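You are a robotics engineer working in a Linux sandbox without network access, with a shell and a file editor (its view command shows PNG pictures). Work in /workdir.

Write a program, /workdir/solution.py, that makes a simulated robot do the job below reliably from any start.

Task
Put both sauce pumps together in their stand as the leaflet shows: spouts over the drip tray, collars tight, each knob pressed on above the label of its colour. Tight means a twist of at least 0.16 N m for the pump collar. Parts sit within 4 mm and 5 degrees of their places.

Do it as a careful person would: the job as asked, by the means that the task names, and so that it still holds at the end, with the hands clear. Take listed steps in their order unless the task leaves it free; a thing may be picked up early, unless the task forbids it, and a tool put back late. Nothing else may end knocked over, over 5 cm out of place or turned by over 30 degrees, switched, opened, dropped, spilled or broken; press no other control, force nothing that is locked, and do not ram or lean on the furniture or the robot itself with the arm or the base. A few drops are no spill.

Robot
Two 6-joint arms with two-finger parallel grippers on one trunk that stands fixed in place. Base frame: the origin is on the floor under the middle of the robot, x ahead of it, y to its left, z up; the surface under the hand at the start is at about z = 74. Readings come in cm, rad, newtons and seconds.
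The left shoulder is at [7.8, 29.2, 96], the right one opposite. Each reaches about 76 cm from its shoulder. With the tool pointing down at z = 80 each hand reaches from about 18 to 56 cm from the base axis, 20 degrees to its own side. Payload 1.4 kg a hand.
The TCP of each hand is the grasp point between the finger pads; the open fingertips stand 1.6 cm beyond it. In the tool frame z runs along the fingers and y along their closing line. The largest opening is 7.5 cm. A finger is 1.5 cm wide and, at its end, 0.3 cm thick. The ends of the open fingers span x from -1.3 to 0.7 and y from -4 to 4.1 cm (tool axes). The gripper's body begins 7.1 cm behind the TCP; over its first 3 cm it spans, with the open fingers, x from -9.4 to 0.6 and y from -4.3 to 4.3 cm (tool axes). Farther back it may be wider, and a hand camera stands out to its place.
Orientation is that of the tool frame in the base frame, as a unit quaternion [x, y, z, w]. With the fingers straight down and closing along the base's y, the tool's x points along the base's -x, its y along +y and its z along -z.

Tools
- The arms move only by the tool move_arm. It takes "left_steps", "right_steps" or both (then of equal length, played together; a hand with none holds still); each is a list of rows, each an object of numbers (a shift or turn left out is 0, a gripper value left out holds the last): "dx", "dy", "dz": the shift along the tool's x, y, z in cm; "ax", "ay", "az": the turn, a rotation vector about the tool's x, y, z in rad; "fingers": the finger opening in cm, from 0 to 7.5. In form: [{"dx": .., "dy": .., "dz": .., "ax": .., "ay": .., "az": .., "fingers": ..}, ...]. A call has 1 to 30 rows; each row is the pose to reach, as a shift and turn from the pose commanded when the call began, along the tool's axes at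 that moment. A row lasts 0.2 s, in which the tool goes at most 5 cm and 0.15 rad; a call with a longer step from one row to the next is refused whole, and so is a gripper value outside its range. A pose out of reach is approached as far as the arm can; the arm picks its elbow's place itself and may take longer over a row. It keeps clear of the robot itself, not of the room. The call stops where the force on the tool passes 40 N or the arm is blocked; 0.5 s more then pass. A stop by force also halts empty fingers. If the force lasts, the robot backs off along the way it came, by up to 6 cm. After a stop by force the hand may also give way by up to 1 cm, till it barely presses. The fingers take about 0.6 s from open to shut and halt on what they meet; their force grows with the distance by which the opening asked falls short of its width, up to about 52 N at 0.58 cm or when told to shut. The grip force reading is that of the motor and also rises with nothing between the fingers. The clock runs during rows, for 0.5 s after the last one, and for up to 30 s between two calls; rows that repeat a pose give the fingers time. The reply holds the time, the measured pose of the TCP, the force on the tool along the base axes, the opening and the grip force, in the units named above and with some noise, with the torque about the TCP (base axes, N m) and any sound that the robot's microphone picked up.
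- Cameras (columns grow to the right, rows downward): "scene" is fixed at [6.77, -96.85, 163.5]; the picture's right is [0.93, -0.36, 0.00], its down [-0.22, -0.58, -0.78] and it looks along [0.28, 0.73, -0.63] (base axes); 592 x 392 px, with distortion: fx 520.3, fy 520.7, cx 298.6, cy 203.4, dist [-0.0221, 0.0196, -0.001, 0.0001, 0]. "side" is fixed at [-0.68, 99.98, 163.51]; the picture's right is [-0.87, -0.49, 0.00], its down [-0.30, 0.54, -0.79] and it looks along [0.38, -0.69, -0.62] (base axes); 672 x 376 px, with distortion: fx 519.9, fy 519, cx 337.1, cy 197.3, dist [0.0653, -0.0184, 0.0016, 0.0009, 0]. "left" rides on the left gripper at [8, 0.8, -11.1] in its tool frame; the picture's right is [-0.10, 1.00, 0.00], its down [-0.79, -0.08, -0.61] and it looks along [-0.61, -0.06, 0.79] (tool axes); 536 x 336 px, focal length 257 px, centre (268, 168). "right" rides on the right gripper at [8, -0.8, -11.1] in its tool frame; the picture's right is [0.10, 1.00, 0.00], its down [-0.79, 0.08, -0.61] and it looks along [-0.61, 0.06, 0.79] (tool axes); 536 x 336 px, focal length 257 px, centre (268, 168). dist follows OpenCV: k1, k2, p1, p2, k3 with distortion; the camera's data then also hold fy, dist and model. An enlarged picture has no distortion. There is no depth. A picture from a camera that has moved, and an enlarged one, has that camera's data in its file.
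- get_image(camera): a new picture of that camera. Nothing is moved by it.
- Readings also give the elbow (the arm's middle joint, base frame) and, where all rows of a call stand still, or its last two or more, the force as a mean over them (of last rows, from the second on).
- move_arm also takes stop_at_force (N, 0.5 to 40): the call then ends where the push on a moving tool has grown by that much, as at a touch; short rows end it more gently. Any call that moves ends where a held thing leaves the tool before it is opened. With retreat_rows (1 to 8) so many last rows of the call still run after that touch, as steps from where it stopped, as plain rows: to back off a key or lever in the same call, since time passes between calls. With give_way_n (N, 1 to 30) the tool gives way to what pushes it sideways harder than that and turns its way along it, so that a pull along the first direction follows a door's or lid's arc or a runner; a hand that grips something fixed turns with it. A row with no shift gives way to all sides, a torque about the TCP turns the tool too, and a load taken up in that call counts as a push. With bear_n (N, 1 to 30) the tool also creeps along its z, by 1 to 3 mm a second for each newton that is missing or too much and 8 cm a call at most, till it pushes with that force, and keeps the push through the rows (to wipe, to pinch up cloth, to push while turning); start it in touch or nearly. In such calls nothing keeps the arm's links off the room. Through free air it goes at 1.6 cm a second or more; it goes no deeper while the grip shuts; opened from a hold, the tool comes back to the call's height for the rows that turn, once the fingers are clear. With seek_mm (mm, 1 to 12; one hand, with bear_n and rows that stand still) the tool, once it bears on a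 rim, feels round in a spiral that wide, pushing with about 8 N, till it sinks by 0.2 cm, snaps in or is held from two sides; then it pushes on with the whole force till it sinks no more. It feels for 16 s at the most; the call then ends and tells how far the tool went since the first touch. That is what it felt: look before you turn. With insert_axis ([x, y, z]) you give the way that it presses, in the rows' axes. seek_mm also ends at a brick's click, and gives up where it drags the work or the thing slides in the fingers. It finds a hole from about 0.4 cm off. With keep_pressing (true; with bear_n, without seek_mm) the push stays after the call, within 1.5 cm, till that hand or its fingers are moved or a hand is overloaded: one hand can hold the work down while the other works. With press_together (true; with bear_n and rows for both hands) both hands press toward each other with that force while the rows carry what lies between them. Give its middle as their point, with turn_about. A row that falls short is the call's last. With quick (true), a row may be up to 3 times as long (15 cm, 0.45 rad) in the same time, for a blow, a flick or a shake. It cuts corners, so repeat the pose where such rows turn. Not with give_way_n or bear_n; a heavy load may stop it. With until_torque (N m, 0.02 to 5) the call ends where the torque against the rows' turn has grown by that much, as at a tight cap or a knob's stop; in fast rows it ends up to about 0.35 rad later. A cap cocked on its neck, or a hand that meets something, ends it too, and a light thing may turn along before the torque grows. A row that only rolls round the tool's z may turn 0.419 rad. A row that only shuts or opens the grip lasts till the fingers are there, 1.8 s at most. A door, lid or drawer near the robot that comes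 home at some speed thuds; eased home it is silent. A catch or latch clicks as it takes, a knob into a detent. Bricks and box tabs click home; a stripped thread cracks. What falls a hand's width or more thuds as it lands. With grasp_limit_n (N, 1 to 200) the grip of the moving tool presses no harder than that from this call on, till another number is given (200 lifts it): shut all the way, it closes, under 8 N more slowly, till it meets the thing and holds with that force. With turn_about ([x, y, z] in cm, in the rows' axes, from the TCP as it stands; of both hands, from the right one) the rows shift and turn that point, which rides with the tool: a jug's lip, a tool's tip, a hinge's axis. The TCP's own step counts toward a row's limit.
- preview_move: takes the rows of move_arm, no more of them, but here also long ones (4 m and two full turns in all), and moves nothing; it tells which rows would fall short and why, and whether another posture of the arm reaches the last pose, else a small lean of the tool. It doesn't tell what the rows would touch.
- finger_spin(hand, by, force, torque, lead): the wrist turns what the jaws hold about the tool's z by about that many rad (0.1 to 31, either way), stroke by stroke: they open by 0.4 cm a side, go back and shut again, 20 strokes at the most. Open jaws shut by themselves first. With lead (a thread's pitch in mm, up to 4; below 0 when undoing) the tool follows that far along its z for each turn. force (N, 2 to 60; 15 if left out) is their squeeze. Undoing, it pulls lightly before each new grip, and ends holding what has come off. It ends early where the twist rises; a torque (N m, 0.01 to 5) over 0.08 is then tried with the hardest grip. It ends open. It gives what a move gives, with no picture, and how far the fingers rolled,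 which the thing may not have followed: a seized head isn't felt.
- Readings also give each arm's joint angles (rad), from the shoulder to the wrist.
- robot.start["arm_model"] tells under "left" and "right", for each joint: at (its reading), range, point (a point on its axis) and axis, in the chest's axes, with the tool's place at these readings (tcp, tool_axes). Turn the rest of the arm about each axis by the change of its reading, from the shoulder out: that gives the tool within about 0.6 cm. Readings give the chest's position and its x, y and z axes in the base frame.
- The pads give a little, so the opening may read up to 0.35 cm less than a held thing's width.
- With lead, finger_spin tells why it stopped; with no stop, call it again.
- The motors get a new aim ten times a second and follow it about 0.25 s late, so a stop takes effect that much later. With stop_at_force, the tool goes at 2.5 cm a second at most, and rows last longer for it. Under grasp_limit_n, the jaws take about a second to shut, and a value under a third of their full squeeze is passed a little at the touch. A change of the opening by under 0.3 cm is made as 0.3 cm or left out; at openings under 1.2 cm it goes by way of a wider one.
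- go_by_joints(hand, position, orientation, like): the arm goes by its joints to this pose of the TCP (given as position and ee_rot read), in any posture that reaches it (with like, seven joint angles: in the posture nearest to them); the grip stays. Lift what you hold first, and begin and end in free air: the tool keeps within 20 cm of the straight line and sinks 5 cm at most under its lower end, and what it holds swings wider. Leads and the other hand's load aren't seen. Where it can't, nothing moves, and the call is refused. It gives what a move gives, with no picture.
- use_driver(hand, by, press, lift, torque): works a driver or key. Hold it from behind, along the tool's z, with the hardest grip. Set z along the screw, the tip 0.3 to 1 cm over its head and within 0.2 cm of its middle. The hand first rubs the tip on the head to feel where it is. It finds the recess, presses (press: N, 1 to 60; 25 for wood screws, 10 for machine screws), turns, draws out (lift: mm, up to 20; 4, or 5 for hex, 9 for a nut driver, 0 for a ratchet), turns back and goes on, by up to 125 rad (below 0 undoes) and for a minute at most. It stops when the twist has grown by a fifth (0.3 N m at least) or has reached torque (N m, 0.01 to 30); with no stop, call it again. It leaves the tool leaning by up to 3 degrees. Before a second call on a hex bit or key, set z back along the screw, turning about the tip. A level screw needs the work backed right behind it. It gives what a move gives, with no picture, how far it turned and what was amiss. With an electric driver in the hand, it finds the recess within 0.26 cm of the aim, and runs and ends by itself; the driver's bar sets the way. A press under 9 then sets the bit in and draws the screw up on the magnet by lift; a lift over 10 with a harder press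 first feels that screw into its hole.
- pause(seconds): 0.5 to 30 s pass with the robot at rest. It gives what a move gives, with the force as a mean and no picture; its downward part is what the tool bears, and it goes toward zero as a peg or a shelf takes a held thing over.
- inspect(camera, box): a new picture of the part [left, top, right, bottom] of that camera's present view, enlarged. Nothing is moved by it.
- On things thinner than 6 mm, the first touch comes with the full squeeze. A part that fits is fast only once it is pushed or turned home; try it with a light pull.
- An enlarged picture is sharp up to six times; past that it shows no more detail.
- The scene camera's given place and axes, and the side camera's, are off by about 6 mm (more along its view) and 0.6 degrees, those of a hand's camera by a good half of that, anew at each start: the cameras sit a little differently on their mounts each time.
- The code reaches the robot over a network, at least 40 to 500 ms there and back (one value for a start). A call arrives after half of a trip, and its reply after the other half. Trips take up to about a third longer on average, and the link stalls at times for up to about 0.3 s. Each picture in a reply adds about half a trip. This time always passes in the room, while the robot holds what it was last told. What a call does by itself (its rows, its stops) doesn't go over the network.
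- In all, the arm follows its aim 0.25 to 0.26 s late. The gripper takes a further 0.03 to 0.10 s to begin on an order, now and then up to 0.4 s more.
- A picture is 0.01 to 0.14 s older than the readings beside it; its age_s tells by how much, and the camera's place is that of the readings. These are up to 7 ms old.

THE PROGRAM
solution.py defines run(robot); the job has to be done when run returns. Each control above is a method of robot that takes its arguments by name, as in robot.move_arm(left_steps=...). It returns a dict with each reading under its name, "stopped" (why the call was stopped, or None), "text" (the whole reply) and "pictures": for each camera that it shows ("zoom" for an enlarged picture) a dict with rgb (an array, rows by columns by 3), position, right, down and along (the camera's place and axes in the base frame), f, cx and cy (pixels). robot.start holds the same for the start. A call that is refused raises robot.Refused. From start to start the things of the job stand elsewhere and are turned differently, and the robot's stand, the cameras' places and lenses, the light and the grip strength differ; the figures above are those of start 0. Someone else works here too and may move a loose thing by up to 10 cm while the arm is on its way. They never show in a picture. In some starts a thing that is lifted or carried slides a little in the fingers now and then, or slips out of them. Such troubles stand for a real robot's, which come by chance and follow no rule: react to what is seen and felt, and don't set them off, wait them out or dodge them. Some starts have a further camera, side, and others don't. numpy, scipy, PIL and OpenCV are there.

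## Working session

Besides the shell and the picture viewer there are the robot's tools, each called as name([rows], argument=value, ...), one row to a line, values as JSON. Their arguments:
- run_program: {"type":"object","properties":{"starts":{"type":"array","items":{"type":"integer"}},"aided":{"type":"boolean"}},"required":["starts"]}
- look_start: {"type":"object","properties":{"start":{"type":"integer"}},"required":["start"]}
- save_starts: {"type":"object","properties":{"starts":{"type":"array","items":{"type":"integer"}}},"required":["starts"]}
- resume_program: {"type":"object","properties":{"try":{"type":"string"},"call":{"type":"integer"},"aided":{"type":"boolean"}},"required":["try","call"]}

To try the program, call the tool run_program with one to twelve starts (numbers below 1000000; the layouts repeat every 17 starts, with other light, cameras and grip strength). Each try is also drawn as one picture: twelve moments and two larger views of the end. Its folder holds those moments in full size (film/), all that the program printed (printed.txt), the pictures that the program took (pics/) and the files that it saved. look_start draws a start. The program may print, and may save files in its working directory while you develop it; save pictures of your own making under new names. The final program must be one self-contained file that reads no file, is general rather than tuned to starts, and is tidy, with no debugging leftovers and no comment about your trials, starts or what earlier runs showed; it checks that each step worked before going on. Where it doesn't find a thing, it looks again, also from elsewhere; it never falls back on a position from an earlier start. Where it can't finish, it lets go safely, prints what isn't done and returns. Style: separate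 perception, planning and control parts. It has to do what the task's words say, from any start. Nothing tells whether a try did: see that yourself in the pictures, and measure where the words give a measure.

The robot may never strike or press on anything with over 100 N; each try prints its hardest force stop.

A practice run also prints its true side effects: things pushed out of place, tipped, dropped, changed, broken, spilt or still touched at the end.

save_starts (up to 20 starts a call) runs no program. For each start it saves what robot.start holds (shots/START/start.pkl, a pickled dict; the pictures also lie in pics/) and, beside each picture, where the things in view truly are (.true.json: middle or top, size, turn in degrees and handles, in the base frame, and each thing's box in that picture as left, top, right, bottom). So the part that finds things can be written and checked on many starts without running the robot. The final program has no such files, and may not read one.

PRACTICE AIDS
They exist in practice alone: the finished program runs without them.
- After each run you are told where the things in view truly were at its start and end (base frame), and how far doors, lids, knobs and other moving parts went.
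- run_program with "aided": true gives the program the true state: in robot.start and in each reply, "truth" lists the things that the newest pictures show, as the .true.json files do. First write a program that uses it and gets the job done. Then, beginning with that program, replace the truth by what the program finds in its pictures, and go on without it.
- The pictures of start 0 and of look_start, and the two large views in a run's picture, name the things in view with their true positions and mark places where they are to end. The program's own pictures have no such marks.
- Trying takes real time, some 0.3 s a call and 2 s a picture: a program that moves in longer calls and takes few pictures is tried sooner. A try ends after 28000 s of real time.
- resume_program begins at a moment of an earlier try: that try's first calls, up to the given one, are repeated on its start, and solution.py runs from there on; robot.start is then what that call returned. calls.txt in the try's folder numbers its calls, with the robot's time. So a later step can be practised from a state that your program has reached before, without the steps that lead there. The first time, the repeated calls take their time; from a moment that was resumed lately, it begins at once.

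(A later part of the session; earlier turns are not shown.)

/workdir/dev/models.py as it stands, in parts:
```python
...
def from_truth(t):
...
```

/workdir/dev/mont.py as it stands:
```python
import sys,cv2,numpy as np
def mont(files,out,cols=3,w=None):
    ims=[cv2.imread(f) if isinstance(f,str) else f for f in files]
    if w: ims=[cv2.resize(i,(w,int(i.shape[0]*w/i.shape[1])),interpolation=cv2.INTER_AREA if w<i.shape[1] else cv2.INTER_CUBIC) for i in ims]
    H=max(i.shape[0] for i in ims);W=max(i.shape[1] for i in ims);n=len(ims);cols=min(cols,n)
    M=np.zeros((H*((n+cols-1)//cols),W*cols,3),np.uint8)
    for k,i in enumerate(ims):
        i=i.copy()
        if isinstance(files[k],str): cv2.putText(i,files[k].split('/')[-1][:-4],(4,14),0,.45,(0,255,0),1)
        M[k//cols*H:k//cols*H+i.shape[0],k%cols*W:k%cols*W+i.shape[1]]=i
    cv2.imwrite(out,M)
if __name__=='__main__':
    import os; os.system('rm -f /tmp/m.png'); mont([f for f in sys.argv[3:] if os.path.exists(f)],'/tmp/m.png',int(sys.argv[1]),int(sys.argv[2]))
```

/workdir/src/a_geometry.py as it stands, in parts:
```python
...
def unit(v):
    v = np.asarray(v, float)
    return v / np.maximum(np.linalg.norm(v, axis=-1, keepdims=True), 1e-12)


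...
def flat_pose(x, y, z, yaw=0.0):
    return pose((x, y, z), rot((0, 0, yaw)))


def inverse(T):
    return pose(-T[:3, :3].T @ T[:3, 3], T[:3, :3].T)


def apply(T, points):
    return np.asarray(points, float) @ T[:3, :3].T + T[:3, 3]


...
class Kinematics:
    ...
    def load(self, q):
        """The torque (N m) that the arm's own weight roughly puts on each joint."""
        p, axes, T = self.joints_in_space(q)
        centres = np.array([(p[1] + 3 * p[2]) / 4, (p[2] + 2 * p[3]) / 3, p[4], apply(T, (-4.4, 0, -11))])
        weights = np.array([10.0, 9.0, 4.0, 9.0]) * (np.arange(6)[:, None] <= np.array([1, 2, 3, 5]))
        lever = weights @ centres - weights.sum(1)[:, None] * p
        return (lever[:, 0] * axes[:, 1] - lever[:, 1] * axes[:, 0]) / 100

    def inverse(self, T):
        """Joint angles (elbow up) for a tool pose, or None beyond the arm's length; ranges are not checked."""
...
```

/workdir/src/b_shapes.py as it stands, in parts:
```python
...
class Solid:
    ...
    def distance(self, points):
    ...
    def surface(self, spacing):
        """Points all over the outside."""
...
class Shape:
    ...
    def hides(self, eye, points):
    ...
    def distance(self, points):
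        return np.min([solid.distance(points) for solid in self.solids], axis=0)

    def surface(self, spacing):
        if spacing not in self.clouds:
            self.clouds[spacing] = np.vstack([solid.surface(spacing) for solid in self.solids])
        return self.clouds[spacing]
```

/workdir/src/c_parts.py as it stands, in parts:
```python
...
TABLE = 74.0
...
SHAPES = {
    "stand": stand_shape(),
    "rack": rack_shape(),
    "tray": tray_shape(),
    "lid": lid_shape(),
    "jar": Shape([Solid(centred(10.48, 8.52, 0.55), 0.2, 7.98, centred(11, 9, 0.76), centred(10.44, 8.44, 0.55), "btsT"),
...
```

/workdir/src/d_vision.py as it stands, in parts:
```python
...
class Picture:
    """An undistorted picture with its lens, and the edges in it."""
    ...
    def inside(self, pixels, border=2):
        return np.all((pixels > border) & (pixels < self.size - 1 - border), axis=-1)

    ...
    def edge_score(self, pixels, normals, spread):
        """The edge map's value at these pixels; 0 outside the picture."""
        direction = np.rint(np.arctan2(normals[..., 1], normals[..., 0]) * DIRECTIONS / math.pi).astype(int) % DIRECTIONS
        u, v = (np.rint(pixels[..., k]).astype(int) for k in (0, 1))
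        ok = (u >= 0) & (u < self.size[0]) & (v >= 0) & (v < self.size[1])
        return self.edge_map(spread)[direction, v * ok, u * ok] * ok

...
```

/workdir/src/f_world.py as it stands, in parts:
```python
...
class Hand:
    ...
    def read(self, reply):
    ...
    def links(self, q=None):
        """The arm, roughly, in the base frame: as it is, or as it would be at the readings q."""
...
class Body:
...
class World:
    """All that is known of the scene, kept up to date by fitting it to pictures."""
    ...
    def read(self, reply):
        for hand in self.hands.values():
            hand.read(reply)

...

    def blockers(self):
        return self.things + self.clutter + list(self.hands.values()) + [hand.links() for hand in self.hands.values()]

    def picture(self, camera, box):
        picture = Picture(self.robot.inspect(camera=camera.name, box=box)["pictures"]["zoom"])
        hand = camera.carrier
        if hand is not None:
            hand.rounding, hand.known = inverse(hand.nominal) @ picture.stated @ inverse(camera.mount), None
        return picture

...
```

run_program(starts=[17,18,19,20,21,23,26,27,30], aided=true)

```text
start 17: the program ran to its end; ended at 29 s after 20 calls; force stops 0; side effects: none; picture: runs/025_start17/film.png
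truly, at the start (base frame, cm): sauce jar middle [51.1, 17.2, 78.0], turned -96.0 degrees; pump lid middle [58.8, 34.0, 76.8], turned -5.0 degrees; pump barrel middle [38.3, 44.0, 79.0], turned -165.0 degrees; pump plunger middle [40.5, 31.2, 81.1], turned -90.0 degrees; sauce jar middle [50.1, -18.0, 78.0], turned -85.0 degrees; pump lid middle [69.8, -31.9, 76.8], turned 120.0 degrees; pump barrel middle [33.7, 26.4, 79.0], turned -94.0 degrees; pump plunger middle [40.5, 20.2, 81.1], turned -90.0 degrees; drip tray middle [35.2, 4.0, 74.9], turned -96.0 degrees; pump collar middle [39.3, -21.9, 75.4], turned 99.0 degrees; red pump knob middle [40.6, -28.7, 75.5], turned -77.0 degrees; pump collar middle [34.8, -14.4, 75.4], turned 107.0 degrees; yellow pump knob middle [32.8, -31.2, 75.5], turned -146.0 degrees; herb dip pot middle [49.5, 47.5, 75.1], turned -80.0 degrees; pizza box lid flap middle [46.5, 58.9, 74.1], turned to 0.0 degrees (shut 90.0, open 0.0); pizza box right lid wing middle [35.9, 69.7, 74.1], turned to 0.0 degrees (shut 90.0, open 0.0)
truly, at the end (base frame, cm): sauce jar middle [51.1, 17.2, 78.0], turned -96.0 degrees; pump lid middle [58.8, 34.0, 76.8], turned -5.0 degrees; pump barrel middle [38.3, 44.0, 79.0], turned -165.0 degrees; pump plunger middle [40.5, 31.2, 81.1], turned -90.0 degrees; sauce jar middle [50.1, -18.0, 78.0], turned -85.0 degrees; pump lid middle [69.8, -31.9, 76.8], turned 120.0 degrees; pump barrel middle [33.7, 26.4, 79.0], turned -94.0 degrees; pump plunger middle [40.5, 20.2, 81.1], turned -90.0 degrees; drip tray middle [35.2, 4.0, 74.9], turned -96.0 degrees; pump collar middle [39.3, -21.9, 75.4], turned 99.0 degrees; red pump knob middle [40.6, -28.7, 75.5], turned -77.0 degrees; pump collar middle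 [34.8, -14.4, 75.4], turned 107.0 degrees; yellow pump knob middle [32.8, -31.2, 75.5], turned -146.0 degrees; herb dip pot middle [49.5, 47.5, 75.1], turned -80.0 degrees; pizza box lid flap middle [46.5, 58.9, 74.1], turned to 0.0 degrees (shut 90.0, open 0.0); chilli dip pot middle [60.5, 47.5, 75.1], turned -105.0 degrees
truly, parts that move: pizza box lid flap turns from 90 (shut) to 0 (open) degrees: 0 at the start, 0 to 0 on the way, 0 at the end; pizza box right lid wing turns from 90 (shut) to 0 (open) degrees: 0 at the start, 0 to 0 on the way, 0 at the end
328.61602115631104 9.000483274459839 12 ['scene', 'right', 'left', 'side']

start 18: the program ran to its end; ended at 20 s after 20 calls; force stops 0; side effects: none; picture: runs/025_start18/film.png
truly, at the start (base frame, cm): sauce jar middle [56.3, 25.2, 78.0], turned -85.0 degrees; pump lid middle [62.9, 39.1, 76.8], turned -109.0 degrees; pump barrel middle [47.3, 39.7, 79.0], turned 33.0 degrees; pump plunger middle [40.5, 36.2, 81.1], turned -90.0 degrees; sauce jar middle [60.5, -11.0, 78.0], turned 83.0 degrees; pump lid middle [56.7, -29.0, 76.8], turned 41.0 degrees; pump barrel middle [46.7, 2.1, 79.4], turned -30.0 degrees; pump plunger middle [40.5, 25.2, 81.1], turned -90.0 degrees; drip tray middle [37.7, 2.4, 74.9], turned -89.0 degrees; pump collar middle [30.5, 13.0, 75.4], turned 169.0 degrees; red pump knob middle [48.8, -16.0, 75.5], turned 156.0 degrees; pump collar middle [35.7, -21.5, 75.4], turned -90.0 degrees; yellow pump knob middle [42.3, -11.4, 75.5], turned -21.0 degrees; herb dip pot middle [49.5, 52.5, 75.1], turned -80.0 degrees; pizza box right lid wing middle [35.9, 74.7, 74.1], turned to 0.0 degrees (shut 90.0, open 0.0); pizza box lid flap middle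 [46.5, 63.9, 74.1], turned to 0.0 degrees (shut 90.0, open 0.0)
truly, at the end (base frame, cm): sauce jar middle [56.3, 25.2, 78.0], turned -85.0 degrees; pump lid middle [62.9, 39.1, 76.8], turned -109.0 degrees; pump barrel middle [47.3, 39.7, 79.0], turned 33.0 degrees; pump plunger middle [40.5, 36.2, 81.1], turned -90.0 degrees; sauce jar middle [60.5, -11.0, 78.0], turned 83.0 degrees; pump lid middle [56.7, -29.0, 76.8], turned 41.0 degrees; pump barrel middle [46.7, 2.1, 79.4], turned -30.0 degrees; pump plunger middle [40.5, 25.2, 81.1], turned -90.0 degrees; drip tray middle [37.7, 2.4, 74.9], turned -89.0 degrees; pump collar middle [30.5, 13.0, 75.4], turned 169.0 degrees; red pump knob middle [48.8, -16.0, 75.5], turned 156.0 degrees; pump collar middle [35.7, -21.5, 75.4], turned -90.0 degrees; yellow pump knob middle [42.3, -11.4, 75.5], turned -21.0 degrees; herb dip pot middle [49.5, 52.5, 75.1], turned -80.0 degrees; pizza box lid flap middle [46.5, 63.9, 74.1], turned to 0.0 degrees (shut 90.0, open 0.0); chilli dip pot middle [60.5, 52.5, 75.1], turned -105.0 degrees
truly, parts that move: pizza box right lid wing turns from 90 (shut) to 0 (open) degrees: 0 at the start, 0 to 0 on the way, 0 at the end; pizza box lid flap turns from 90 (shut) to 0 (open) degrees: 0 at the start, 0 to 0 on the way, 0 at the end
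310.8737721443176 8.461163520812988 12 ['scene', 'right', 'left', 'side']

start 19: the program ran to its end; ended at 26 s after 20 calls; force stops 0; side effects: none; picture: runs/025_start19/film.png
truly, at the start (base frame, cm): sauce jar middle [47.0, 26.0, 78.0], turned -82.0 degrees; pump lid middle [49.3, 38.3, 76.8], turned -86.0 degrees; pump barrel middle [27.8, 24.7, 79.0], turned 152.0 degrees; pump plunger middle [35.5, 36.2, 81.1], turned -90.0 degrees; sauce jar middle [54.6, -14.5, 78.0], turned 92.0 degrees; pump lid middle [54.4, -26.3, 76.8], turned -86.0 degrees; pump barrel middle [59.2, 14.9, 79.0], turned -55.0 degrees; pump plunger middle [35.5, 25.2, 81.1], turned -90.0 degrees; drip tray middle [29.2, 7.3, 74.9], turned 91.0 degrees; pump collar middle [41.9, -8.5, 75.4], turned 173.0 degrees; red pump knob middle [31.5, -22.2, 75.5], turned 101.0 degrees; pump collar middle [26.9, -12.8, 75.4], turned 34.0 degrees; yellow pump knob middle [39.7, -24.1, 75.5], turned -123.0 degrees
truly, at the end (base frame, cm): sauce jar middle [47.0, 26.0, 78.0], turned -82.0 degrees; pump lid middle [49.3, 38.3, 76.8], turned -86.0 degrees; pump barrel middle [27.8, 24.7, 79.0], turned 152.0 degrees; pump plunger middle [35.5, 36.2, 81.1], turned -90.0 degrees; sauce jar middle [54.6, -14.5, 78.0], turned 92.0 degrees; pump lid middle [54.4, -26.3, 76.8], turned -86.0 degrees; pump barrel middle [59.2, 14.9, 79.0], turned -55.0 degrees; pump plunger middle [35.5, 25.2, 81.1], turned -90.0 degrees; drip tray middle [29.2, 7.3, 74.9], turned 91.0 degrees; pump collar middle [41.9, -8.5, 75.4], turned 173.0 degrees; red pump knob middle [31.5, -22.2, 75.5], turned 101.0 degrees; pump collar middle [26.9, -12.8, 75.4], turned 34.0 degrees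; yellow pump knob middle [39.7, -24.1, 75.5], turned -123.0 degrees; herb dip pot middle [44.5, 52.5, 75.1], turned -80.0 degrees; pizza box lid flap middle [41.5, 63.9, 74.1], turned to 0.0 degrees (shut 90.0, open 0.0); chilli dip pot middle [55.5, 52.5, 75.1], turned -105.0 degrees
truly, parts that move: pizza box lid flap turns from 90 (shut) to 0 (open) degrees: 0 at the start, 0 to 0 on the way, 0 at the end
321.1723790168762 9.243399858474731 12 ['scene', 'right', 'left', 'side']

start 20: the program ran to its end; ended at 30 s after 20 calls; force stops 0; side effects: none; picture: runs/025_start20/film.png
truly, at the start (base frame, cm): sauce jar middle [52.1, 19.7, 78.0], turned 19.0 degrees; pump lid middle [63.0, 34.9, 76.8], turned -79.0 degrees; pump barrel middle [26.5, 27.2, 79.0], turned 37.0 degrees; pump plunger middle [35.5, 31.2, 81.1], turned -90.0 degrees; sauce jar middle [57.4, -17.5, 78.0], turned -67.0 degrees; pump lid middle [51.8, -32.5, 76.8], turned -110.0 degrees; pump barrel middle [53.2, -0.9, 79.4], turned 124.0 degrees; pump plunger middle [35.5, 20.2, 81.1], turned -90.0 degrees; drip tray middle [35.6, -13.3, 74.9], turned 103.0 degrees; pump collar middle [44.9, -19.6, 75.4], turned -168.0 degrees; red pump knob middle [38.8, -28.4, 75.5], turned 175.0 degrees; pump collar middle [25.1, -16.3, 75.4], turned 123.0 degrees; yellow pump knob middle [29.0, -34.7, 75.5], turned -84.0 degrees; herb dip pot middle [44.5, 47.5, 75.1], turned -80.0 degrees
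truly, at the end (base frame, cm): sauce jar middle [52.1, 19.7, 78.0], turned 19.0 degrees; pump lid middle [63.0, 34.9, 76.8], turned -79.0 degrees; pump barrel middle [26.5, 27.2, 79.0], turned 37.0 degrees; pump plunger middle [35.5, 31.2, 81.1], turned -90.0 degrees; sauce jar middle [57.4, -17.5, 78.0], turned -67.0 degrees; pump lid middle [51.8, -32.5, 76.8], turned -110.0 degrees; pump barrel middle [53.2, -0.9, 79.4], turned 124.0 degrees; pump plunger middle [35.5, 20.2, 81.1], turned -90.0 degrees; drip tray middle [35.6, -13.3, 74.9], turned 103.0 degrees; pump collar middle [44.9, -19.6, 75.4], turned -168.0 degrees; red pump knob middle [38.8, -28.4, 75.5], turned 175.0 degrees; pump collar middle [25.1, -16.3, 75.4], turned 123.0 degrees; yellow pump knob middle [29.0, -34.7, 75.5], turned -84.0 degrees; herb dip pot middle [44.5, 47.5, 75.1], turned -80.0 degrees; pizza box lid flap middle [41.5, 58.9, 74.1], turned to 0.0 degrees (shut 90.0, open 0.0); chilli dip pot middle [55.5, 47.5, 75.1], turned -105.0 degrees
truly, parts that move: pizza box lid flap turns from 90 (shut) to 0 (open) degrees: 0 at the start, 0 to 0 on the way, 0 at the end
321.0561852455139 9.532410383224487 12 ['scene', 'right', 'left', 'side']

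start 21: the program ran to its end; ended at 20 s after 20 calls; force stops 0; side effects: none; picture: runs/025_start21/film.png
truly, at the start (base frame, cm): sauce jar middle [65.5, 18.2, 78.0], turned -6.0 degrees; pump lid middle [63.8, 33.2, 76.8], turned -81.0 degrees; pump barrel middle [44.8, 51.2, 79.0], turned -70.0 degrees; pump plunger middle [45.5, 31.2, 81.1], turned -90.0 degrees; sauce jar middle [61.1, -15.4, 78.0], turned 97.0 degrees; pump lid middle [75.8, -24.8, 76.8], turned -17.0 degrees; pump barrel middle [37.4, 21.6, 79.0], turned -131.0 degrees; pump plunger middle [45.5, 20.2, 81.1], turned -90.0 degrees; drip tray middle [43.0, 0.5, 74.9], turned 96.0 degrees; pump collar middle [36.9, -18.2, 75.4], turned 72.0 degrees; red pump knob middle [55.7, -25.5, 75.5], turned -54.0 degrees; pump collar middle [47.8, -25.3, 75.4], turned -8.0 degrees; yellow pump knob middle [36.1, -25.5, 75.5], turned 85.0 degrees; herb dip pot middle [54.5, 47.5, 75.1], turned -80.0 degrees
truly, at the end (base frame, cm): sauce jar middle [65.5, 18.2, 78.0], turned -6.0 degrees; pump lid middle [63.8, 33.2, 76.8], turned -81.0 degrees; pump barrel middle [44.8, 51.2, 79.0], turned -70.0 degrees; pump plunger middle [45.5, 31.2, 81.1], turned -90.0 degrees; sauce jar middle [61.1, -15.4, 78.0], turned 97.0 degrees; pump lid middle [75.8, -24.8, 76.8], turned -17.0 degrees; pump barrel middle [37.4, 21.6, 79.0], turned -131.0 degrees; pump plunger middle [45.5, 20.2, 81.1], turned -90.0 degrees; drip tray middle [43.0, 0.5, 74.9], turned 96.0 degrees; pump collar middle [36.9, -18.2, 75.4], turned 72.0 degrees; red pump knob middle [55.7, -25.5, 75.5], turned -54.0 degrees; pump collar middle [47.8, -25.3, 75.4], turned -8.0 degrees; yellow pump knob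 middle [36.1, -25.5, 75.5], turned 85.0 degrees; herb dip pot middle [54.5, 47.5, 75.1], turned -80.0 degrees; pizza box lid flap middle [51.5, 58.9, 74.1], turned to 0.0 degrees (shut 90.0, open 0.0)
truly, parts that move: pizza box lid flap turns from 90 (shut) to 0 (open) degrees: 0 at the start, 0 to 0 on the way, 0 at the end
321.3243410587311 7.906227111816406 12 ['scene', 'right', 'left', 'side']

start 23: the program ran to its end; ended at 20 s after 20 calls; force stops 0; side effects: none; picture: runs/025_start23/film.png
truly, at the start (base frame, cm): sauce jar middle [63.0, 6.9, 78.0], turned -59.0 degrees; pump lid middle [59.4, 22.0, 76.8], turned 89.0 degrees; pump barrel middle [46.9, -7.7, 79.0], turned 0.0 degrees; pump plunger middle [45.5, 16.2, 81.1], turned -90.0 degrees; sauce jar middle [62.1, -32.7, 78.0], turned -12.0 degrees; pump lid middle [79.6, -46.9, 76.8], turned 44.0 degrees; pump barrel middle [45.5, 31.2, 79.0], turned -56.0 degrees; pump plunger middle [45.5, 5.2, 81.1], turned -90.0 degrees; drip tray middle [38.8, -12.1, 74.9], turned -102.0 degrees; pump collar middle [49.0, -44.7, 75.4], turned -27.0 degrees; red pump knob middle [47.4, -34.3, 75.5], turned 99.0 degrees; pump collar middle [37.2, -36.2, 75.4], turned 68.0 degrees; yellow pump knob middle [48.1, -26.8, 75.5], turned 162.0 degrees; herb dip pot middle [54.5, 32.5, 75.1], turned -80.0 degrees; pizza box lid flap middle [51.5, 43.9, 74.1], turned to 0.0 degrees (shut 90.0, open 0.0)
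truly, at the end (base frame, cm): sauce jar middle [63.0, 6.9, 78.0], turned -59.0 degrees; pump lid middle [59.4, 22.0, 76.8], turned 89.0 degrees; pump barrel middle [46.9, -7.7, 79.0], turned 0.0 degrees; pump plunger middle [45.5, 16.2, 81.1], turned -90.0 degrees; sauce jar middle [62.1, -32.7, 78.0], turned -12.0 degrees; pump lid middle [79.6, -46.9, 76.8], turned 44.0 degrees; pump barrel middle [45.5, 31.2, 79.0], turned -56.0 degrees; pump plunger middle [45.5, 5.2, 81.1], turned -90.0 degrees; drip tray middle [38.8, -12.1, 74.9], turned -102.0 degrees; pump collar middle [49.0, -44.7, 75.4], turned -27.0 degrees; red pump knob middle [47.4, -34.3, 75.5], turned 99.0 degrees; pump collar middle [37.2, -36.2, 75.4], turned 68.0 degrees; yellow pump knob middle [48.1, -26.8, 75.5], turned 162.0 degrees; pizza box right lid wing middle [40.9, 54.7, 74.1], turned to 0.0 degrees (shut 90.0, open 0.0); pizza box lid flap middle [51.5, 43.9, 74.1], turned to 0.0 degrees (shut 90.0, open 0.0); herb dip pot middle [54.5, 32.5, 75.1], turned -80.0 degrees
truly, parts that move: pizza box lid flap turns from 90 (shut) to 0 (open) degrees: 0 at the start, 0 to 0 on the way, 0 at the end; pizza box right lid wing turns from 90 (shut) to 0 (open) degrees: 0 at the start, 0 to 0 on the way, 0 at the end
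310.4780640602112 8.131207942962646 12 ['scene', 'right', 'left', 'side']

start 26: the program ran to its end; ended at 26 s after 20 calls; force stops 0; side effects: none; picture: runs/025_start26/film.png
truly, at the start (base frame, cm): sauce jar middle [51.8, 19.5, 78.0], turned 86.0 degrees; pump lid middle [54.4, 35.3, 76.8], turned -72.0 degrees; pump barrel middle [32.0, 47.0, 79.0], turned 94.0 degrees; pump plunger middle [40.5, 31.2, 81.1], turned -90.0 degrees; sauce jar middle [58.4, -16.5, 78.0], turned -93.0 degrees; pump lid middle [62.8, -29.8, 76.8], turned -90.0 degrees; pump barrel middle [75.3, 34.2, 79.0], turned 15.0 degrees; pump plunger middle [40.5, 20.2, 81.1], turned -90.0 degrees; drip tray middle [35.8, 3.4, 74.9], turned 86.0 degrees; pump collar middle [44.6, -17.0, 75.4], turned 81.0 degrees; red pump knob middle [39.9, -24.0, 75.5], turned -111.0 degrees; pump collar middle [47.2, -29.1, 75.4], turned -55.0 degrees; yellow pump knob middle [33.8, -11.6, 75.5], turned 170.0 degrees; pizza box right lid wing middle [35.9, 69.7, 74.1], turned to 0.0 degrees (shut 90.0, open 0.0); pizza box lid flap middle [46.5, 58.9, 74.1], turned to 0.0 degrees (shut 90.0, open 0.0); herb dip pot middle [49.5, 47.5, 75.1], turned -80.0 degrees
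truly, at the end (base frame, cm): sauce jar middle [51.8, 19.5, 78.0], turned 86.0 degrees; pump lid middle [54.4, 35.3, 76.8], turned -72.0 degrees; pump barrel middle [32.0, 47.0, 79.0], turned 94.0 degrees; pump plunger middle [40.5, 31.2, 81.1], turned -90.0 degrees; sauce jar middle [58.4, -16.5, 78.0], turned -93.0 degrees; pump lid middle [62.8, -29.8, 76.8], turned -90.0 degrees; pump barrel middle [75.3, 34.2, 79.0], turned 15.0 degrees; pump plunger middle [40.5, 20.2, 81.1], turned -90.0 degrees; drip tray middle [35.8, 3.4, 74.9], turned 86.0 degrees; pump collar middle [44.6, -17.0, 75.4], turned 81.0 degrees; red pump knob middle [39.9, -24.0, 75.5], turned -111.0 degrees; pump collar middle [47.2, -29.1, 75.4], turned -55.0 degrees; yellow pump knob middle [33.8, -11.6, 75.5], turned 170.0 degrees; herb dip pot middle [49.5, 47.5, 75.1], turned -80.0 degrees; pizza box lid flap middle [46.5, 58.9, 74.1], turned to 0.0 degrees (shut 90.0, open 0.0); chilli dip pot middle [60.5, 47.5, 75.1], turned -105.0 degrees
truly, parts that move: pizza box right lid wing turns from 90 (shut) to 0 (open) degrees: 0 at the start, 0 to 0 on the way, 0 at the end; pizza box lid flap turns from 90 (shut) to 0 (open) degrees: 0 at the start, 0 to 0 on the way, 0 at the end
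319.9399001598358 9.03176236152649 12 ['scene', 'right', 'left', 'side']

start 27: the program ran to its end; ended at 21 s after 20 calls; force stops 0; side effects: none; picture: runs/025_start27/film.png
truly, at the start (base frame, cm): sauce jar middle [56.2, 23.2, 78.0], turned 171.0 degrees; pump lid middle [79.3, 39.1, 76.8], turned 80.0 degrees; pump barrel middle [38.5, 20.8, 79.0], turned 112.0 degrees; pump plunger middle [45.5, 36.2, 81.1], turned -90.0 degrees; sauce jar middle [63.3, -11.3, 78.0], turned -179.0 degrees; pump lid middle [69.4, -30.6, 76.8], turned 32.0 degrees; pump barrel middle [38.7, 48.9, 79.0], turned 119.0 degrees; pump plunger middle [45.5, 25.2, 81.1], turned -90.0 degrees; drip tray middle [41.4, 5.2, 74.9], turned -86.0 degrees; pump collar middle [48.6, -9.8, 75.4], turned 59.0 degrees; red pump knob middle [35.7, -9.1, 75.5], turned 157.0 degrees; pump collar middle [46.6, -18.8, 75.4], turned 103.0 degrees; yellow pump knob middle [36.9, -20.0, 75.5], turned -6.0 degrees
truly, at the end (base frame, cm): sauce jar middle [56.2, 23.2, 78.0], turned 171.0 degrees; pump lid middle [79.3, 39.1, 76.8], turned 80.0 degrees; pump barrel middle [38.5, 20.8, 79.0], turned 112.0 degrees; pump plunger middle [45.5, 36.2, 81.1], turned -90.0 degrees; sauce jar middle [63.3, -11.3, 78.0], turned -179.0 degrees; pump lid middle [69.4, -30.6, 76.8], turned 32.0 degrees; pump barrel middle [38.7, 48.9, 79.0], turned 119.0 degrees; pump plunger middle [45.5, 25.2, 81.1], turned -90.0 degrees; drip tray middle [41.4, 5.2, 74.9], turned -86.0 degrees; pump collar middle [48.6, -9.8, 75.4], turned 59.0 degrees; red pump knob middle [35.7, -9.1, 75.5], turned 157.0 degrees; pump collar middle [46.6, -18.8, 75.4], turned 103.0 degrees; yellow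 pump knob middle [36.9, -20.0, 75.5], turned -6.0 degrees; herb dip pot middle [54.5, 52.5, 75.1], turned -80.0 degrees
truly, parts that move: pizza box lid flap turns from 90 (shut) to 0 (open) degrees: 0 at the start, 0 to 0 on the way, 0 at the end
310.80198216438293 8.677802324295044 12 ['scene', 'right', 'left', 'side']

start 30: the program ran to its end; ended at 19 s after 20 calls; force stops 0; side effects: none; picture: runs/025_start30/film.png
truly, at the start (base frame, cm): sauce jar middle [50.5, 28.2, 78.0], turned 3.0 degrees; pump lid middle [67.2, 34.3, 76.8], turned 19.0 degrees; pump barrel middle [36.6, 41.3, 79.0], turned 23.0 degrees; pump plunger middle [40.5, 36.2, 81.1], turned -90.0 degrees; sauce jar middle [58.3, -11.9, 78.0], turned -177.0 degrees; pump lid middle [57.7, -27.6, 76.8], turned -87.0 degrees; pump barrel middle [32.2, 20.9, 79.0], turned -38.0 degrees; pump plunger middle [40.5, 25.2, 81.1], turned -90.0 degrees; drip tray middle [37.2, 2.7, 74.9], turned 77.0 degrees; pump collar middle [35.9, -16.6, 75.4], turned 124.0 degrees; red pump knob middle [44.5, -20.6, 75.5], turned 88.0 degrees; pump collar middle [65.9, -2.1, 75.4], turned 90.0 degrees; yellow pump knob middle [31.1, -28.4, 75.5], turned 116.0 degrees; herb dip pot middle [49.5, 52.5, 75.1], turned -80.0 degrees
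truly, at the end (base frame, cm): sauce jar middle [50.5, 28.2, 78.0], turned 3.0 degrees; pump lid middle [67.2, 34.3, 76.8], turned 19.0 degrees; pump barrel middle [36.6, 41.3, 79.0], turned 23.0 degrees; pump plunger middle [40.5, 36.2, 81.1], turned -90.0 degrees; sauce jar middle [58.3, -11.9, 78.0], turned -177.0 degrees; pump lid middle [57.7, -27.6, 76.8], turned -87.0 degrees; pump barrel middle [32.2, 20.9, 79.0], turned -38.0 degrees; pump plunger middle [40.5, 25.2, 81.1], turned -90.0 degrees; drip tray middle [37.2, 2.7, 74.9], turned 77.0 degrees; pump collar middle [35.9, -16.6, 75.4], turned 124.0 degrees; red pump knob middle [44.5, -20.6, 75.5], turned 88.0 degrees; pump collar middle [65.9, -2.1, 75.4], turned 90.0 degrees; yellow pump knob middle [31.1, -28.4, 75.5], turned 116.0 degrees; herb dip pot middle [49.5, 52.5, 75.1], turned -80.0 degrees; pizza box lid flap middle [46.5, 63.9, 74.1], turned to 0.0 degrees (shut 90.0, open 0.0); chilli dip pot middle [60.5, 52.5, 75.1], turned -105.0 degrees
truly, parts that move: pizza box lid flap turns from 90 (shut) to 0 (open) degrees: 0 at the start, 0 to 0 on the way, 0 at the end
310.6387641429901 8.709210872650146 12 ['scene', 'right', 'left', 'side']
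```

```bash
cd /workdir; ls runs/025_start23/pics | grep png; python3 dev/mont.py 4 500 $(ls runs/025_start23/pics/*zoom*.png)
```

```text
000_left.png
000_right.png
000_scene.png
000_side.png
002_zoom.png
004_zoom.png
007_zoom.png
009_zoom.png
011_zoom.png
014_zoom.png
016_zoom.png
019_zoom.png
020_zoom.png
021_zoom.png
022_zoom.png
023_zoom.png
```

View /tmp/m.png

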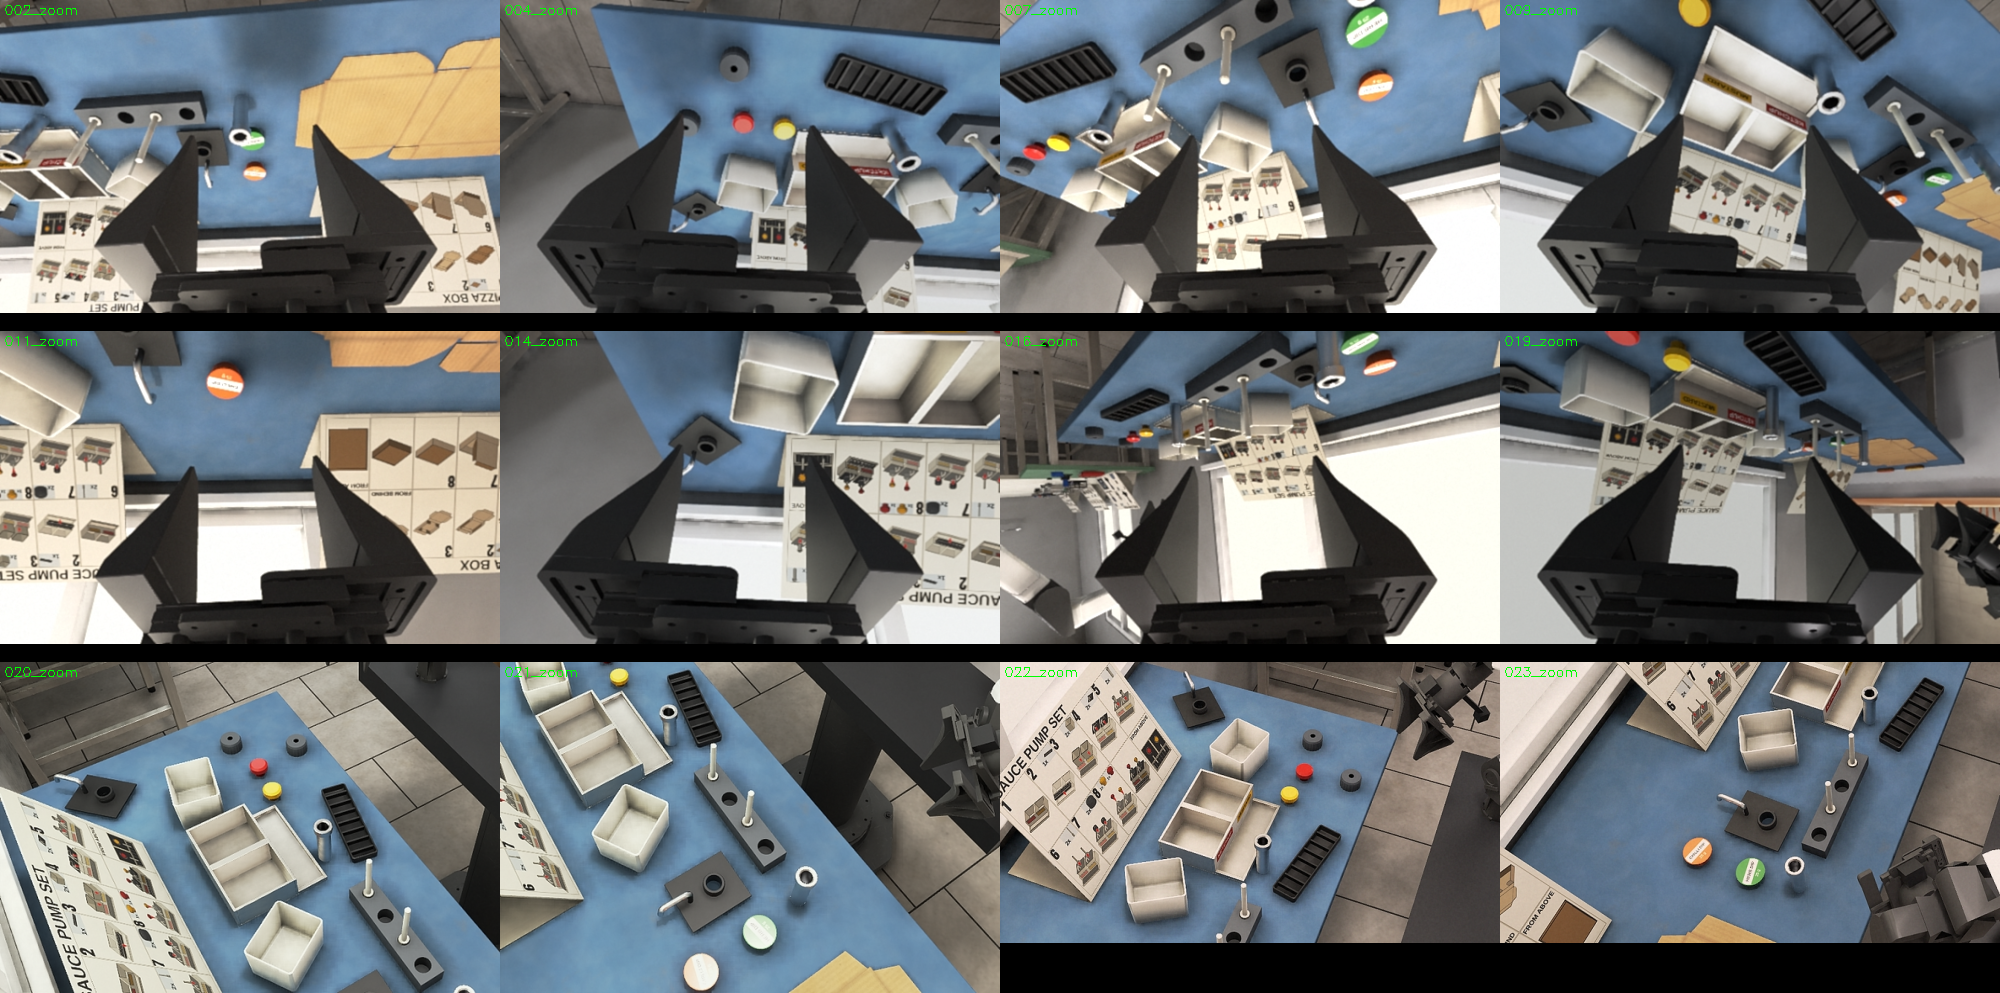

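```bash
cd /workdir; cat > src/g_search.py <<'E'
from f_world import *  # build:drop

# ---------------------------------------------------------------- perception: finding things

STOCK = {"stand": 1, "rack": 1, "jar": 2, "tray": 1, "lid": 2, "knob": 2, "collar": 2, "barrel": 2, "plunger": 2}


def chroma(rgb):
    logs = np.log(rgb + 8)
    return logs[..., ::2] - logs[..., 1:2]


def ring(radius, z, x=0.0, n=6):
    return [(x + radius * math.cos(a), radius * math.sin(a), z) for a in np.arange(n) * 2 * math.pi / n]


def lattice(xs, ys, z):
    return [(x, y, z) for x in xs for y in ys]


SPOTS = {
    "stand": {"light": lattice((0, -5, 5), (0, -5.3, 5.3, -9.5, 9.5), 5.5) + lattice((-11,), (-8, 0, 8), 1.1)},
    "rack": {"dark": lattice((0, -1.9, 1.9), (0, -5.5, 5.5, -10.4, 10.4), 3.3)},
    "jar": {"light": lattice((0, -5, 5), (0, -4, 4), 7.9) + lattice((-4.6, 4.6), (-3.6, 3.6), 2)},
    "tray": {"dark": lattice((0, -2, 2), (0, -4.4, 4.4, -8.8, 8.8), 1.5)},
    "lid": {"dark": lattice((0, -5, 5), (0, -4, 4), 1.05), "light": [(-5.5, 0, 5.3), (-7.5, 0, 5.3)]},
    "knob": {"vivid": [(0, 0, 3)] + ring(1.3, 2.6)},
    "collar": {"dark": [(0, 0, 1.5)] + ring(1.7, 2.6) + ring(1.7, 0.6)},
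    "barrel": {"dark": [(0, 0, 10.1)], "light": ring(1.4, 10.1, n=8)},
    "plunger": {"light": [(0, 0, z) for z in (9, 5, 7, 11, 13)]},
}


class Pattern:
    """How a thing in one rest pose shows from anywhere above: some edges, and some spots of known tone."""

    def __init__(self, kind, rest=np.eye(4), period=None):
        shape = SHAPES[kind]
        self.kind, self.rest = kind, rest
        points, tangents = (np.vstack(part) for part in zip(*shape.creases))
        eyes = apply(inverse(rest), ring(120, 200, n=5))
        shown = np.flatnonzero(sum(~shape.hides(eye, points) for eye in eyes) >= 4)
        shown = shown[::1 + len(shown) // (90 if shape.period else 40)]
        edges = [(points[k], tangents[k], 0) for k in shown]
        for solid in shape.solids if shape.period == 0 else ():
            for s in (np.arange(0.5, solid.z1 - solid.z0, 1.0) if "s" in solid.lines else ()):
                edges += [((0, 0, solid.z0 + s), UP, side * solid.low[4]) for side in (-1, 1)]
        points, tangents, self.offsets = (np.array(part, float) for part in zip(*edges))
        self.points, self.tangents = apply(rest, points), tangents @ rest[:3, :3].T
        self.spots = {tone: apply(rest, points) for tone, points in SPOTS[kind].items()}
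        period = shape.period if period is None else period
        extent = np.hypot(*self.points[:, :2].T).max()
        self.step = 0.6 if period else 0.35
        self.yaws = np.linspace(0, period, 1 + int(period * extent / 0.9), endpoint=False)


class Sight:
    """A picture from a known place, with the tone of each pixel."""

    def __init__(self, world, camera, picture):
        self.world, self.camera, self.picture = world, camera, picture
        self.arms = [Body(hand.shape, hand.T) for hand in world.hands.values()] + [hand.links() for hand in world.hands.values()]
        self.colour, light = chroma(picture.smooth), picture.smooth.mean(2)
        cells = np.array(lattice(np.arange(32, 72, 1.5), np.arange(-40, 41, 1.5), TABLE))
        u, v = self.pixels(cells[self.shown(cells, self.arms)]).T
        self.tones = None
        if len(u) > 40:
            samples = self.colour[v, u]
            crowd = (np.linalg.norm(samples[:, None] - samples[::5], axis=2) < 0.12).sum(1)
            usual = samples[np.argmax(crowd * np.minimum(np.linalg.norm(samples, axis=1), 0.35) ** 2)]
            ramp = lambda value, low, high: np.clip((value - low) / (high - low), 0, 1)
            table = ramp(np.linalg.norm(self.colour - usual, axis=2), *np.array([0.55, 0.35]) * max(np.linalg.norm(usual), 0.2))
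            light = light / np.average(light[v, u], weights=table[v, u] + 1e-6)
            vivid = ramp(np.linalg.norm(self.colour, axis=2), 0.45, 0.8)
            self.tones = {"table": table, "vivid": (1 - table) * vivid,
                          "dark": (1 - 0.7 * table) * ramp(light, 1.15, 0.85) * (1 - vivid * (1 - table)),
                          "light": (1 - table) * ramp(light, 0.7, 1.2) * (1 - vivid)}

    def pixels(self, points):
        pixels = np.rint(self.picture.pixels(apply(inverse(self.camera.T), points)))
        return np.clip(pixels, 0, self.picture.size - 1).astype(int)

    def shown(self, points, blockers):
        local = apply(inverse(self.camera.T), points)
        shown = self.picture.inside(self.picture.pixels(local)) & (local[:, 2] > 2)
        for body in blockers:
            into = inverse(body.T)
            shown[shown] = ~body.shape.hides(apply(into, self.camera.position), apply(into, points[shown]))
        return shown

    def tone_at(self, tone, local):
        pixels = self.picture.pixels(local).astype(np.float32)
        return cv2.remap(self.tones[tone], pixels[..., 0], pixels[..., 1], cv2.INTER_NEAREST)

    def scores(self, pattern, places, yaw):
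        """How well the pattern fits at each of the places, by its tones and then by its edges."""
        turn = self.camera.T[:3, :3].T @ rot((0, 0, yaw))
        origins = apply(inverse(self.camera.T), places).astype(np.float32)[:, None]
        tones = [self.tone_at(tone, origins + (spots @ turn.T).astype(np.float32)).mean(1) for tone, spots in pattern.spots.items()]
        tone = np.average(tones, axis=0, weights=[len(spots) for spots in pattern.spots.values()])
        scores, likely = np.zeros(len(places)), np.argsort(-tone)[:max(300, 6000 // len(pattern.yaws))]
        likely = likely[tone[likely] > 0.4]
        local, t = origins[likely] + pattern.points @ turn.T, pattern.tangents @ turn.T
        along = t[:, :2] - local[..., :2] * t[:, 2:] / local[..., 2:]
        normals = unit(along[..., ::-1] * [-1, 1])
        pixels = self.picture.pixels(local) + normals * (self.picture.f * pattern.offsets / local[..., 2])[..., None]
        if len(likely):
            spread = 2 if self.picture.f / np.median(local[..., 2]) < 11 else 4
            scores[likely] = self.picture.edge_score(pixels, normals, spread).mean(1) + 0.4 * tone[likely]
        return scores

    def candidates(self, pattern, most, near=None):
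        """The likeliest poses of a thing in this picture, with their scores."""
        places = np.stack(np.meshgrid(np.arange(18, 92, pattern.step), np.arange(-62, 62, pattern.step), [TABLE]), -1).reshape(-1, 3)
        if near is not None:
            places = places[np.linalg.norm(places[:, :2] - near[:2], axis=1) < near[2]]
        tone, spots = next(iter(pattern.spots.items()))
        middles = places + [0, 0, spots[0][2]]
        u, v = self.pixels(middles).T
        likely = cv2.dilate(self.tones[tone], np.ones((5, 5)))[v, u] > 0.4
        places = places[likely][self.shown(middles[likely], self.arms)][:30000]
        if not len(places):
            return []
        scores = np.array([self.scores(pattern, places, yaw) for yaw in pattern.yaws])
        found = []
        for _ in range(6 * most):
            j, k = np.unravel_index(scores.argmax(), scores.shape)
            if len(found) == most or scores[j, k] < 0.4:
                break
            T = flat_pose(*places[k], pattern.yaws[j]) @ pattern.rest
            if not self.world.is_taken(SHAPES[pattern.kind], T):
                found.append((float(scores[j, k]), T))
            scores[:, np.linalg.norm(places - places[k], axis=1) < (3 if len(pattern.yaws) > 1 else 1.5)] = 0
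        return found
E
python3 - <<'E'
s=open('/workdir/src/f_world.py').read()
s=s.replace('''    def blockers(self):''','''    def is_taken(self, shape, T):
        """Whether a thing at T would be inside one that is known."""
        points = apply(T, shape.surface(1.5))
        near = [t for t in self.things if np.linalg.norm(t.position - T[:3, 3]) < 2 * (t.shape.radius + shape.radius)]
        return any(t.shape is shape and np.linalg.norm(t.position - T[:3, 3]) < 2
                   or np.mean(t.shape.distance(apply(inverse(t.T), points)) < -0.05) > 0.12 for t in near)

    def blockers(self):''')
open('/workdir/src/f_world.py','w').write(s)
E
cat > dev/t_scan.py <<'E'
import sys; sys.path[:0]=['/workdir/src','/workdir/dev']
from g_search import *
from models import from_truth
import pickle,time,glob
cv2.setNumThreads(1); np.set_printoptions(precision=2,suppress=True,linewidth=200)
class R: pass
P={k:Pattern(k) for k in STOCK}
print({k:(len(p.points),len(p.yaws)) for k,p in P.items()})
def truths(st):
    out=[from_truth(t) for t in st['truth']]; out=[(k,T) for k,T in out if k]
    r=np.mean([T[:3,3] for k,T in out if k=='plunger'],0)
    return out+[('rack',flat_pose(r[0],r[1]+2.75,74)),('stand',flat_pose(r[0]+16.5,r[1]-23.5,74))]
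if __name__=='__main__':
  for f in sys.argv[1:]:
    st,out=pickle.load(open(f'/workdir/runs/025_start{f}/survey.pkl','rb')); r=R(); r.start=st; w=World(r); tr=truths(st)
    for n,(cam,p,rd) in enumerate(out):
        w.read(rd); p=dict(p); p['rgb']=cv2.imdecode(p['rgb'],1); c=w.cameras[cam]
        if n in (4,5,6,7): continue
        t0=time.time(); s=Sight(w,c,Picture(p)); line=''
        if s.tones is None: continue
        cv2.imwrite(f'/tmp/tone{n:02d}.png',np.vstack([p['rgb'][...,::-1],(255*np.dstack([s.tones['table']+s.tones['light'],s.tones['light']+.5*s.tones['dark'],s.tones['light']+s.tones['vivid']]).clip(0,1)).astype(np.uint8)]))
        for k in P:
            line+=f' {k[:3]}:'
            for sc,T in s.candidates(P[k],3):
                d=min([np.linalg.norm((T-U)[:2,3]) for kk,U in tr if kk==k]+[99]); line+=f"{sc*100:.0f}{'*' if d<(6 if k=='stand' else 2 if c.carrier is None else 4.5) else ' '}"
        print(f,n,cam[:2],f'{time.time()-t0:.1f}s',line)
E
python3 dev/t_scan.py 17 20 23 && python3 dev/mont.py 4 500 /tmp/tone*.png
```

```text
{'stand': (84, 108), 'rack': (88, 79), 'jar': (72, 24), 'tray': (73, 34), 'lid': (87, 51), 'knob': (33, 1), 'collar': (34, 1), 'barrel': (48, 1), 'plunger': (53, 1)}
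17 0 le 1.8s  sta:51*48 47  rac:55 54 50  jar:53 53 50  tra:76*62*55  lid:84*63 57  kno:46  col:65 64 63  bar:86*76*56* plu:74*68*60 
17 1 ri 1.8s  sta:63*52 51  rac:55 55 52  jar:58 57 54  tra:56 53 52  lid:91*64 58  kno: col:71 64 63  bar:68 59 58  plu:60 60 59 
17 2 le 1.8s  sta:62 62 59  rac:53 52 52  jar:63 61 60  tra:54 52 52  lid:80*50 48  kno:48*45 42  col:73 67 66  bar:57 56 55  plu:63 62 61 
17 3 ri 2.1s  sta:66 65 64  rac:51 50 49  jar:79*75 67  tra:71*62 57  lid:93*63 63  kno:45 43  col:66 65 64  bar:68 66 64  plu:65 63 63 
17 8 sc 2.0s  sta:69*54 54  rac:52 50 48  jar:66*62 61  tra:84*72 66  lid:85*51 51  kno:90*83*41  col:83*81*68  bar:59 57 57  plu:63 57 57 
17 9 sc 2.1s  sta:82*57 55  rac:61*49 49  jar:71*60 59  tra:86*64 56  lid:83*49 48  kno:47 46 44  col:67*56 56  bar:100*94*56  plu:76*74*60*
17 10 si 2.3s  sta:78*65 63  rac:55 54 52  jar:81 72 72  tra:93*55 54  lid:98*54 53  kno:100*88* col:64 64 61  bar:93*69 68  plu:80*72 71 
17 11 si 2.3s  sta:77*63 63  rac:56 55*53  jar:81 76 71  tra:90*70 54  lid:95*58 57  kno:58 54 49  col:79 74 72  bar:95*92*65  plu:81*79*72 
20 0 le 1.8s  sta:58*56 54  rac:50 49 48  jar:63 56 55  tra:55 52 52  lid:77*61 55  kno:46 45  col:69 66 63  bar:76*64 61  plu:78*67*62 
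20 1 ri 2.1s  sta:66*59 59  rac:52 52 51  jar:69 62 61  tra:84*53 51  lid:85*61 59  kno:90*59* col:68 62 62  bar:85*68 63  plu:63 60 60 
20 2 le 2.0s  sta:64 61 60  rac:54 53 48  jar:76*65 64  tra:52 50 49  lid:81*65*46  kno: col:66 64*60  bar:86*58 56  plu:65 63 63 
20 3 ri 2.1s  sta:67 64 62  rac:51 49 48  jar:66 64 63  tra:58 57 55  lid:61 60 59  kno:49 48 47  col:68 65 63  bar:66 61 59  plu:66 65 64 
20 8 sc 2.5s  sta:89*62 56  rac:56 54 54  jar:83*78*62  tra:83*58 55  lid:54*53 52  kno:90*84*69  col:88*67*62  bar:89*59 59  plu:64 63 63 
20 9 sc 2.3s  sta:88*56 53  rac:77*55 53  jar:83*82*58  tra:88*74 68  lid:88*71*56  kno:72*53 43  col:73*65 64* bar:95*90*60  plu:83*81*69 
20 10 si 2.0s  sta:55 55 54  rac:51 49 48  jar:57 56 56  tra:68*57 56  lid:82*56 54  kno:92*91*50* col:72*63 58  bar:82*60 60  plu:60 57 55 
20 11 si 1.9s  sta:57 55 54  rac:47 43 41  jar:74*59 57  tra:55 50 46  lid:76*50 49  kno:50 47 44  col:63 56 54  bar:92*89*55  plu:75*75*63*
23 0 le 1.9s  sta:60 58 55  rac:50 48 48  jar:64 59 58  tra:54 53 50  lid:77*74 66  kno:43  col:73 70 66  bar:85*79*73  plu:68*65*62*
23 1 ri 1.9s  sta:60 59 54  rac:53 52 51  jar:78*73 62  tra:87*53 53  lid:88*57 54  kno:84*48* col:84*74 73  bar:89*59 55  plu:65 64 62 
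23 2 le 2.0s  sta:63 63 59  rac:52 51 50  jar:67 63 62  tra:76*58 51  lid:88*65 53  kno:83*80*64* col:73*65 61  bar:90*61 60  plu:75*65 63 
23 3 ri 2.1s  sta:69*61 60  rac:54 53*52  jar:71 66 65  tra:51 50 50  lid:87*68 53  kno:78*46 45  col:64 63 61  bar:90*65 65  plu:83*77*64 
23 8 sc 2.4s  sta:71*57 56  rac:55 55 53  jar:70 68 65  tra:88*55 55  lid:93*60 57  kno:91*87*68* col:80*79*64  bar:100*58 57  plu:91*86*68 
23 9 sc 2.0s  sta:89*63 59  rac:51 51 50  jar:82*70 68  tra:74*52 52  lid:87*54 54  kno:89*58* col:66 60 58  bar:96*96*58  plu:90*85*66 
23 10 si 2.3s  sta:86*58 56  rac:54 52 51  jar:65 62 59  tra:88*68 67  lid:94*50 50  kno:92*89*53* col:84*84*62  bar:101*59 55  plu:90*68 66 
23 11 si 1.9s  sta:50 49 48* rac:53 51 51  jar:85*59 58  tra:88*67 67  lid:96*59 51  kno: col:69 57 56  bar:101*87*56  plu:86*76*65 
```

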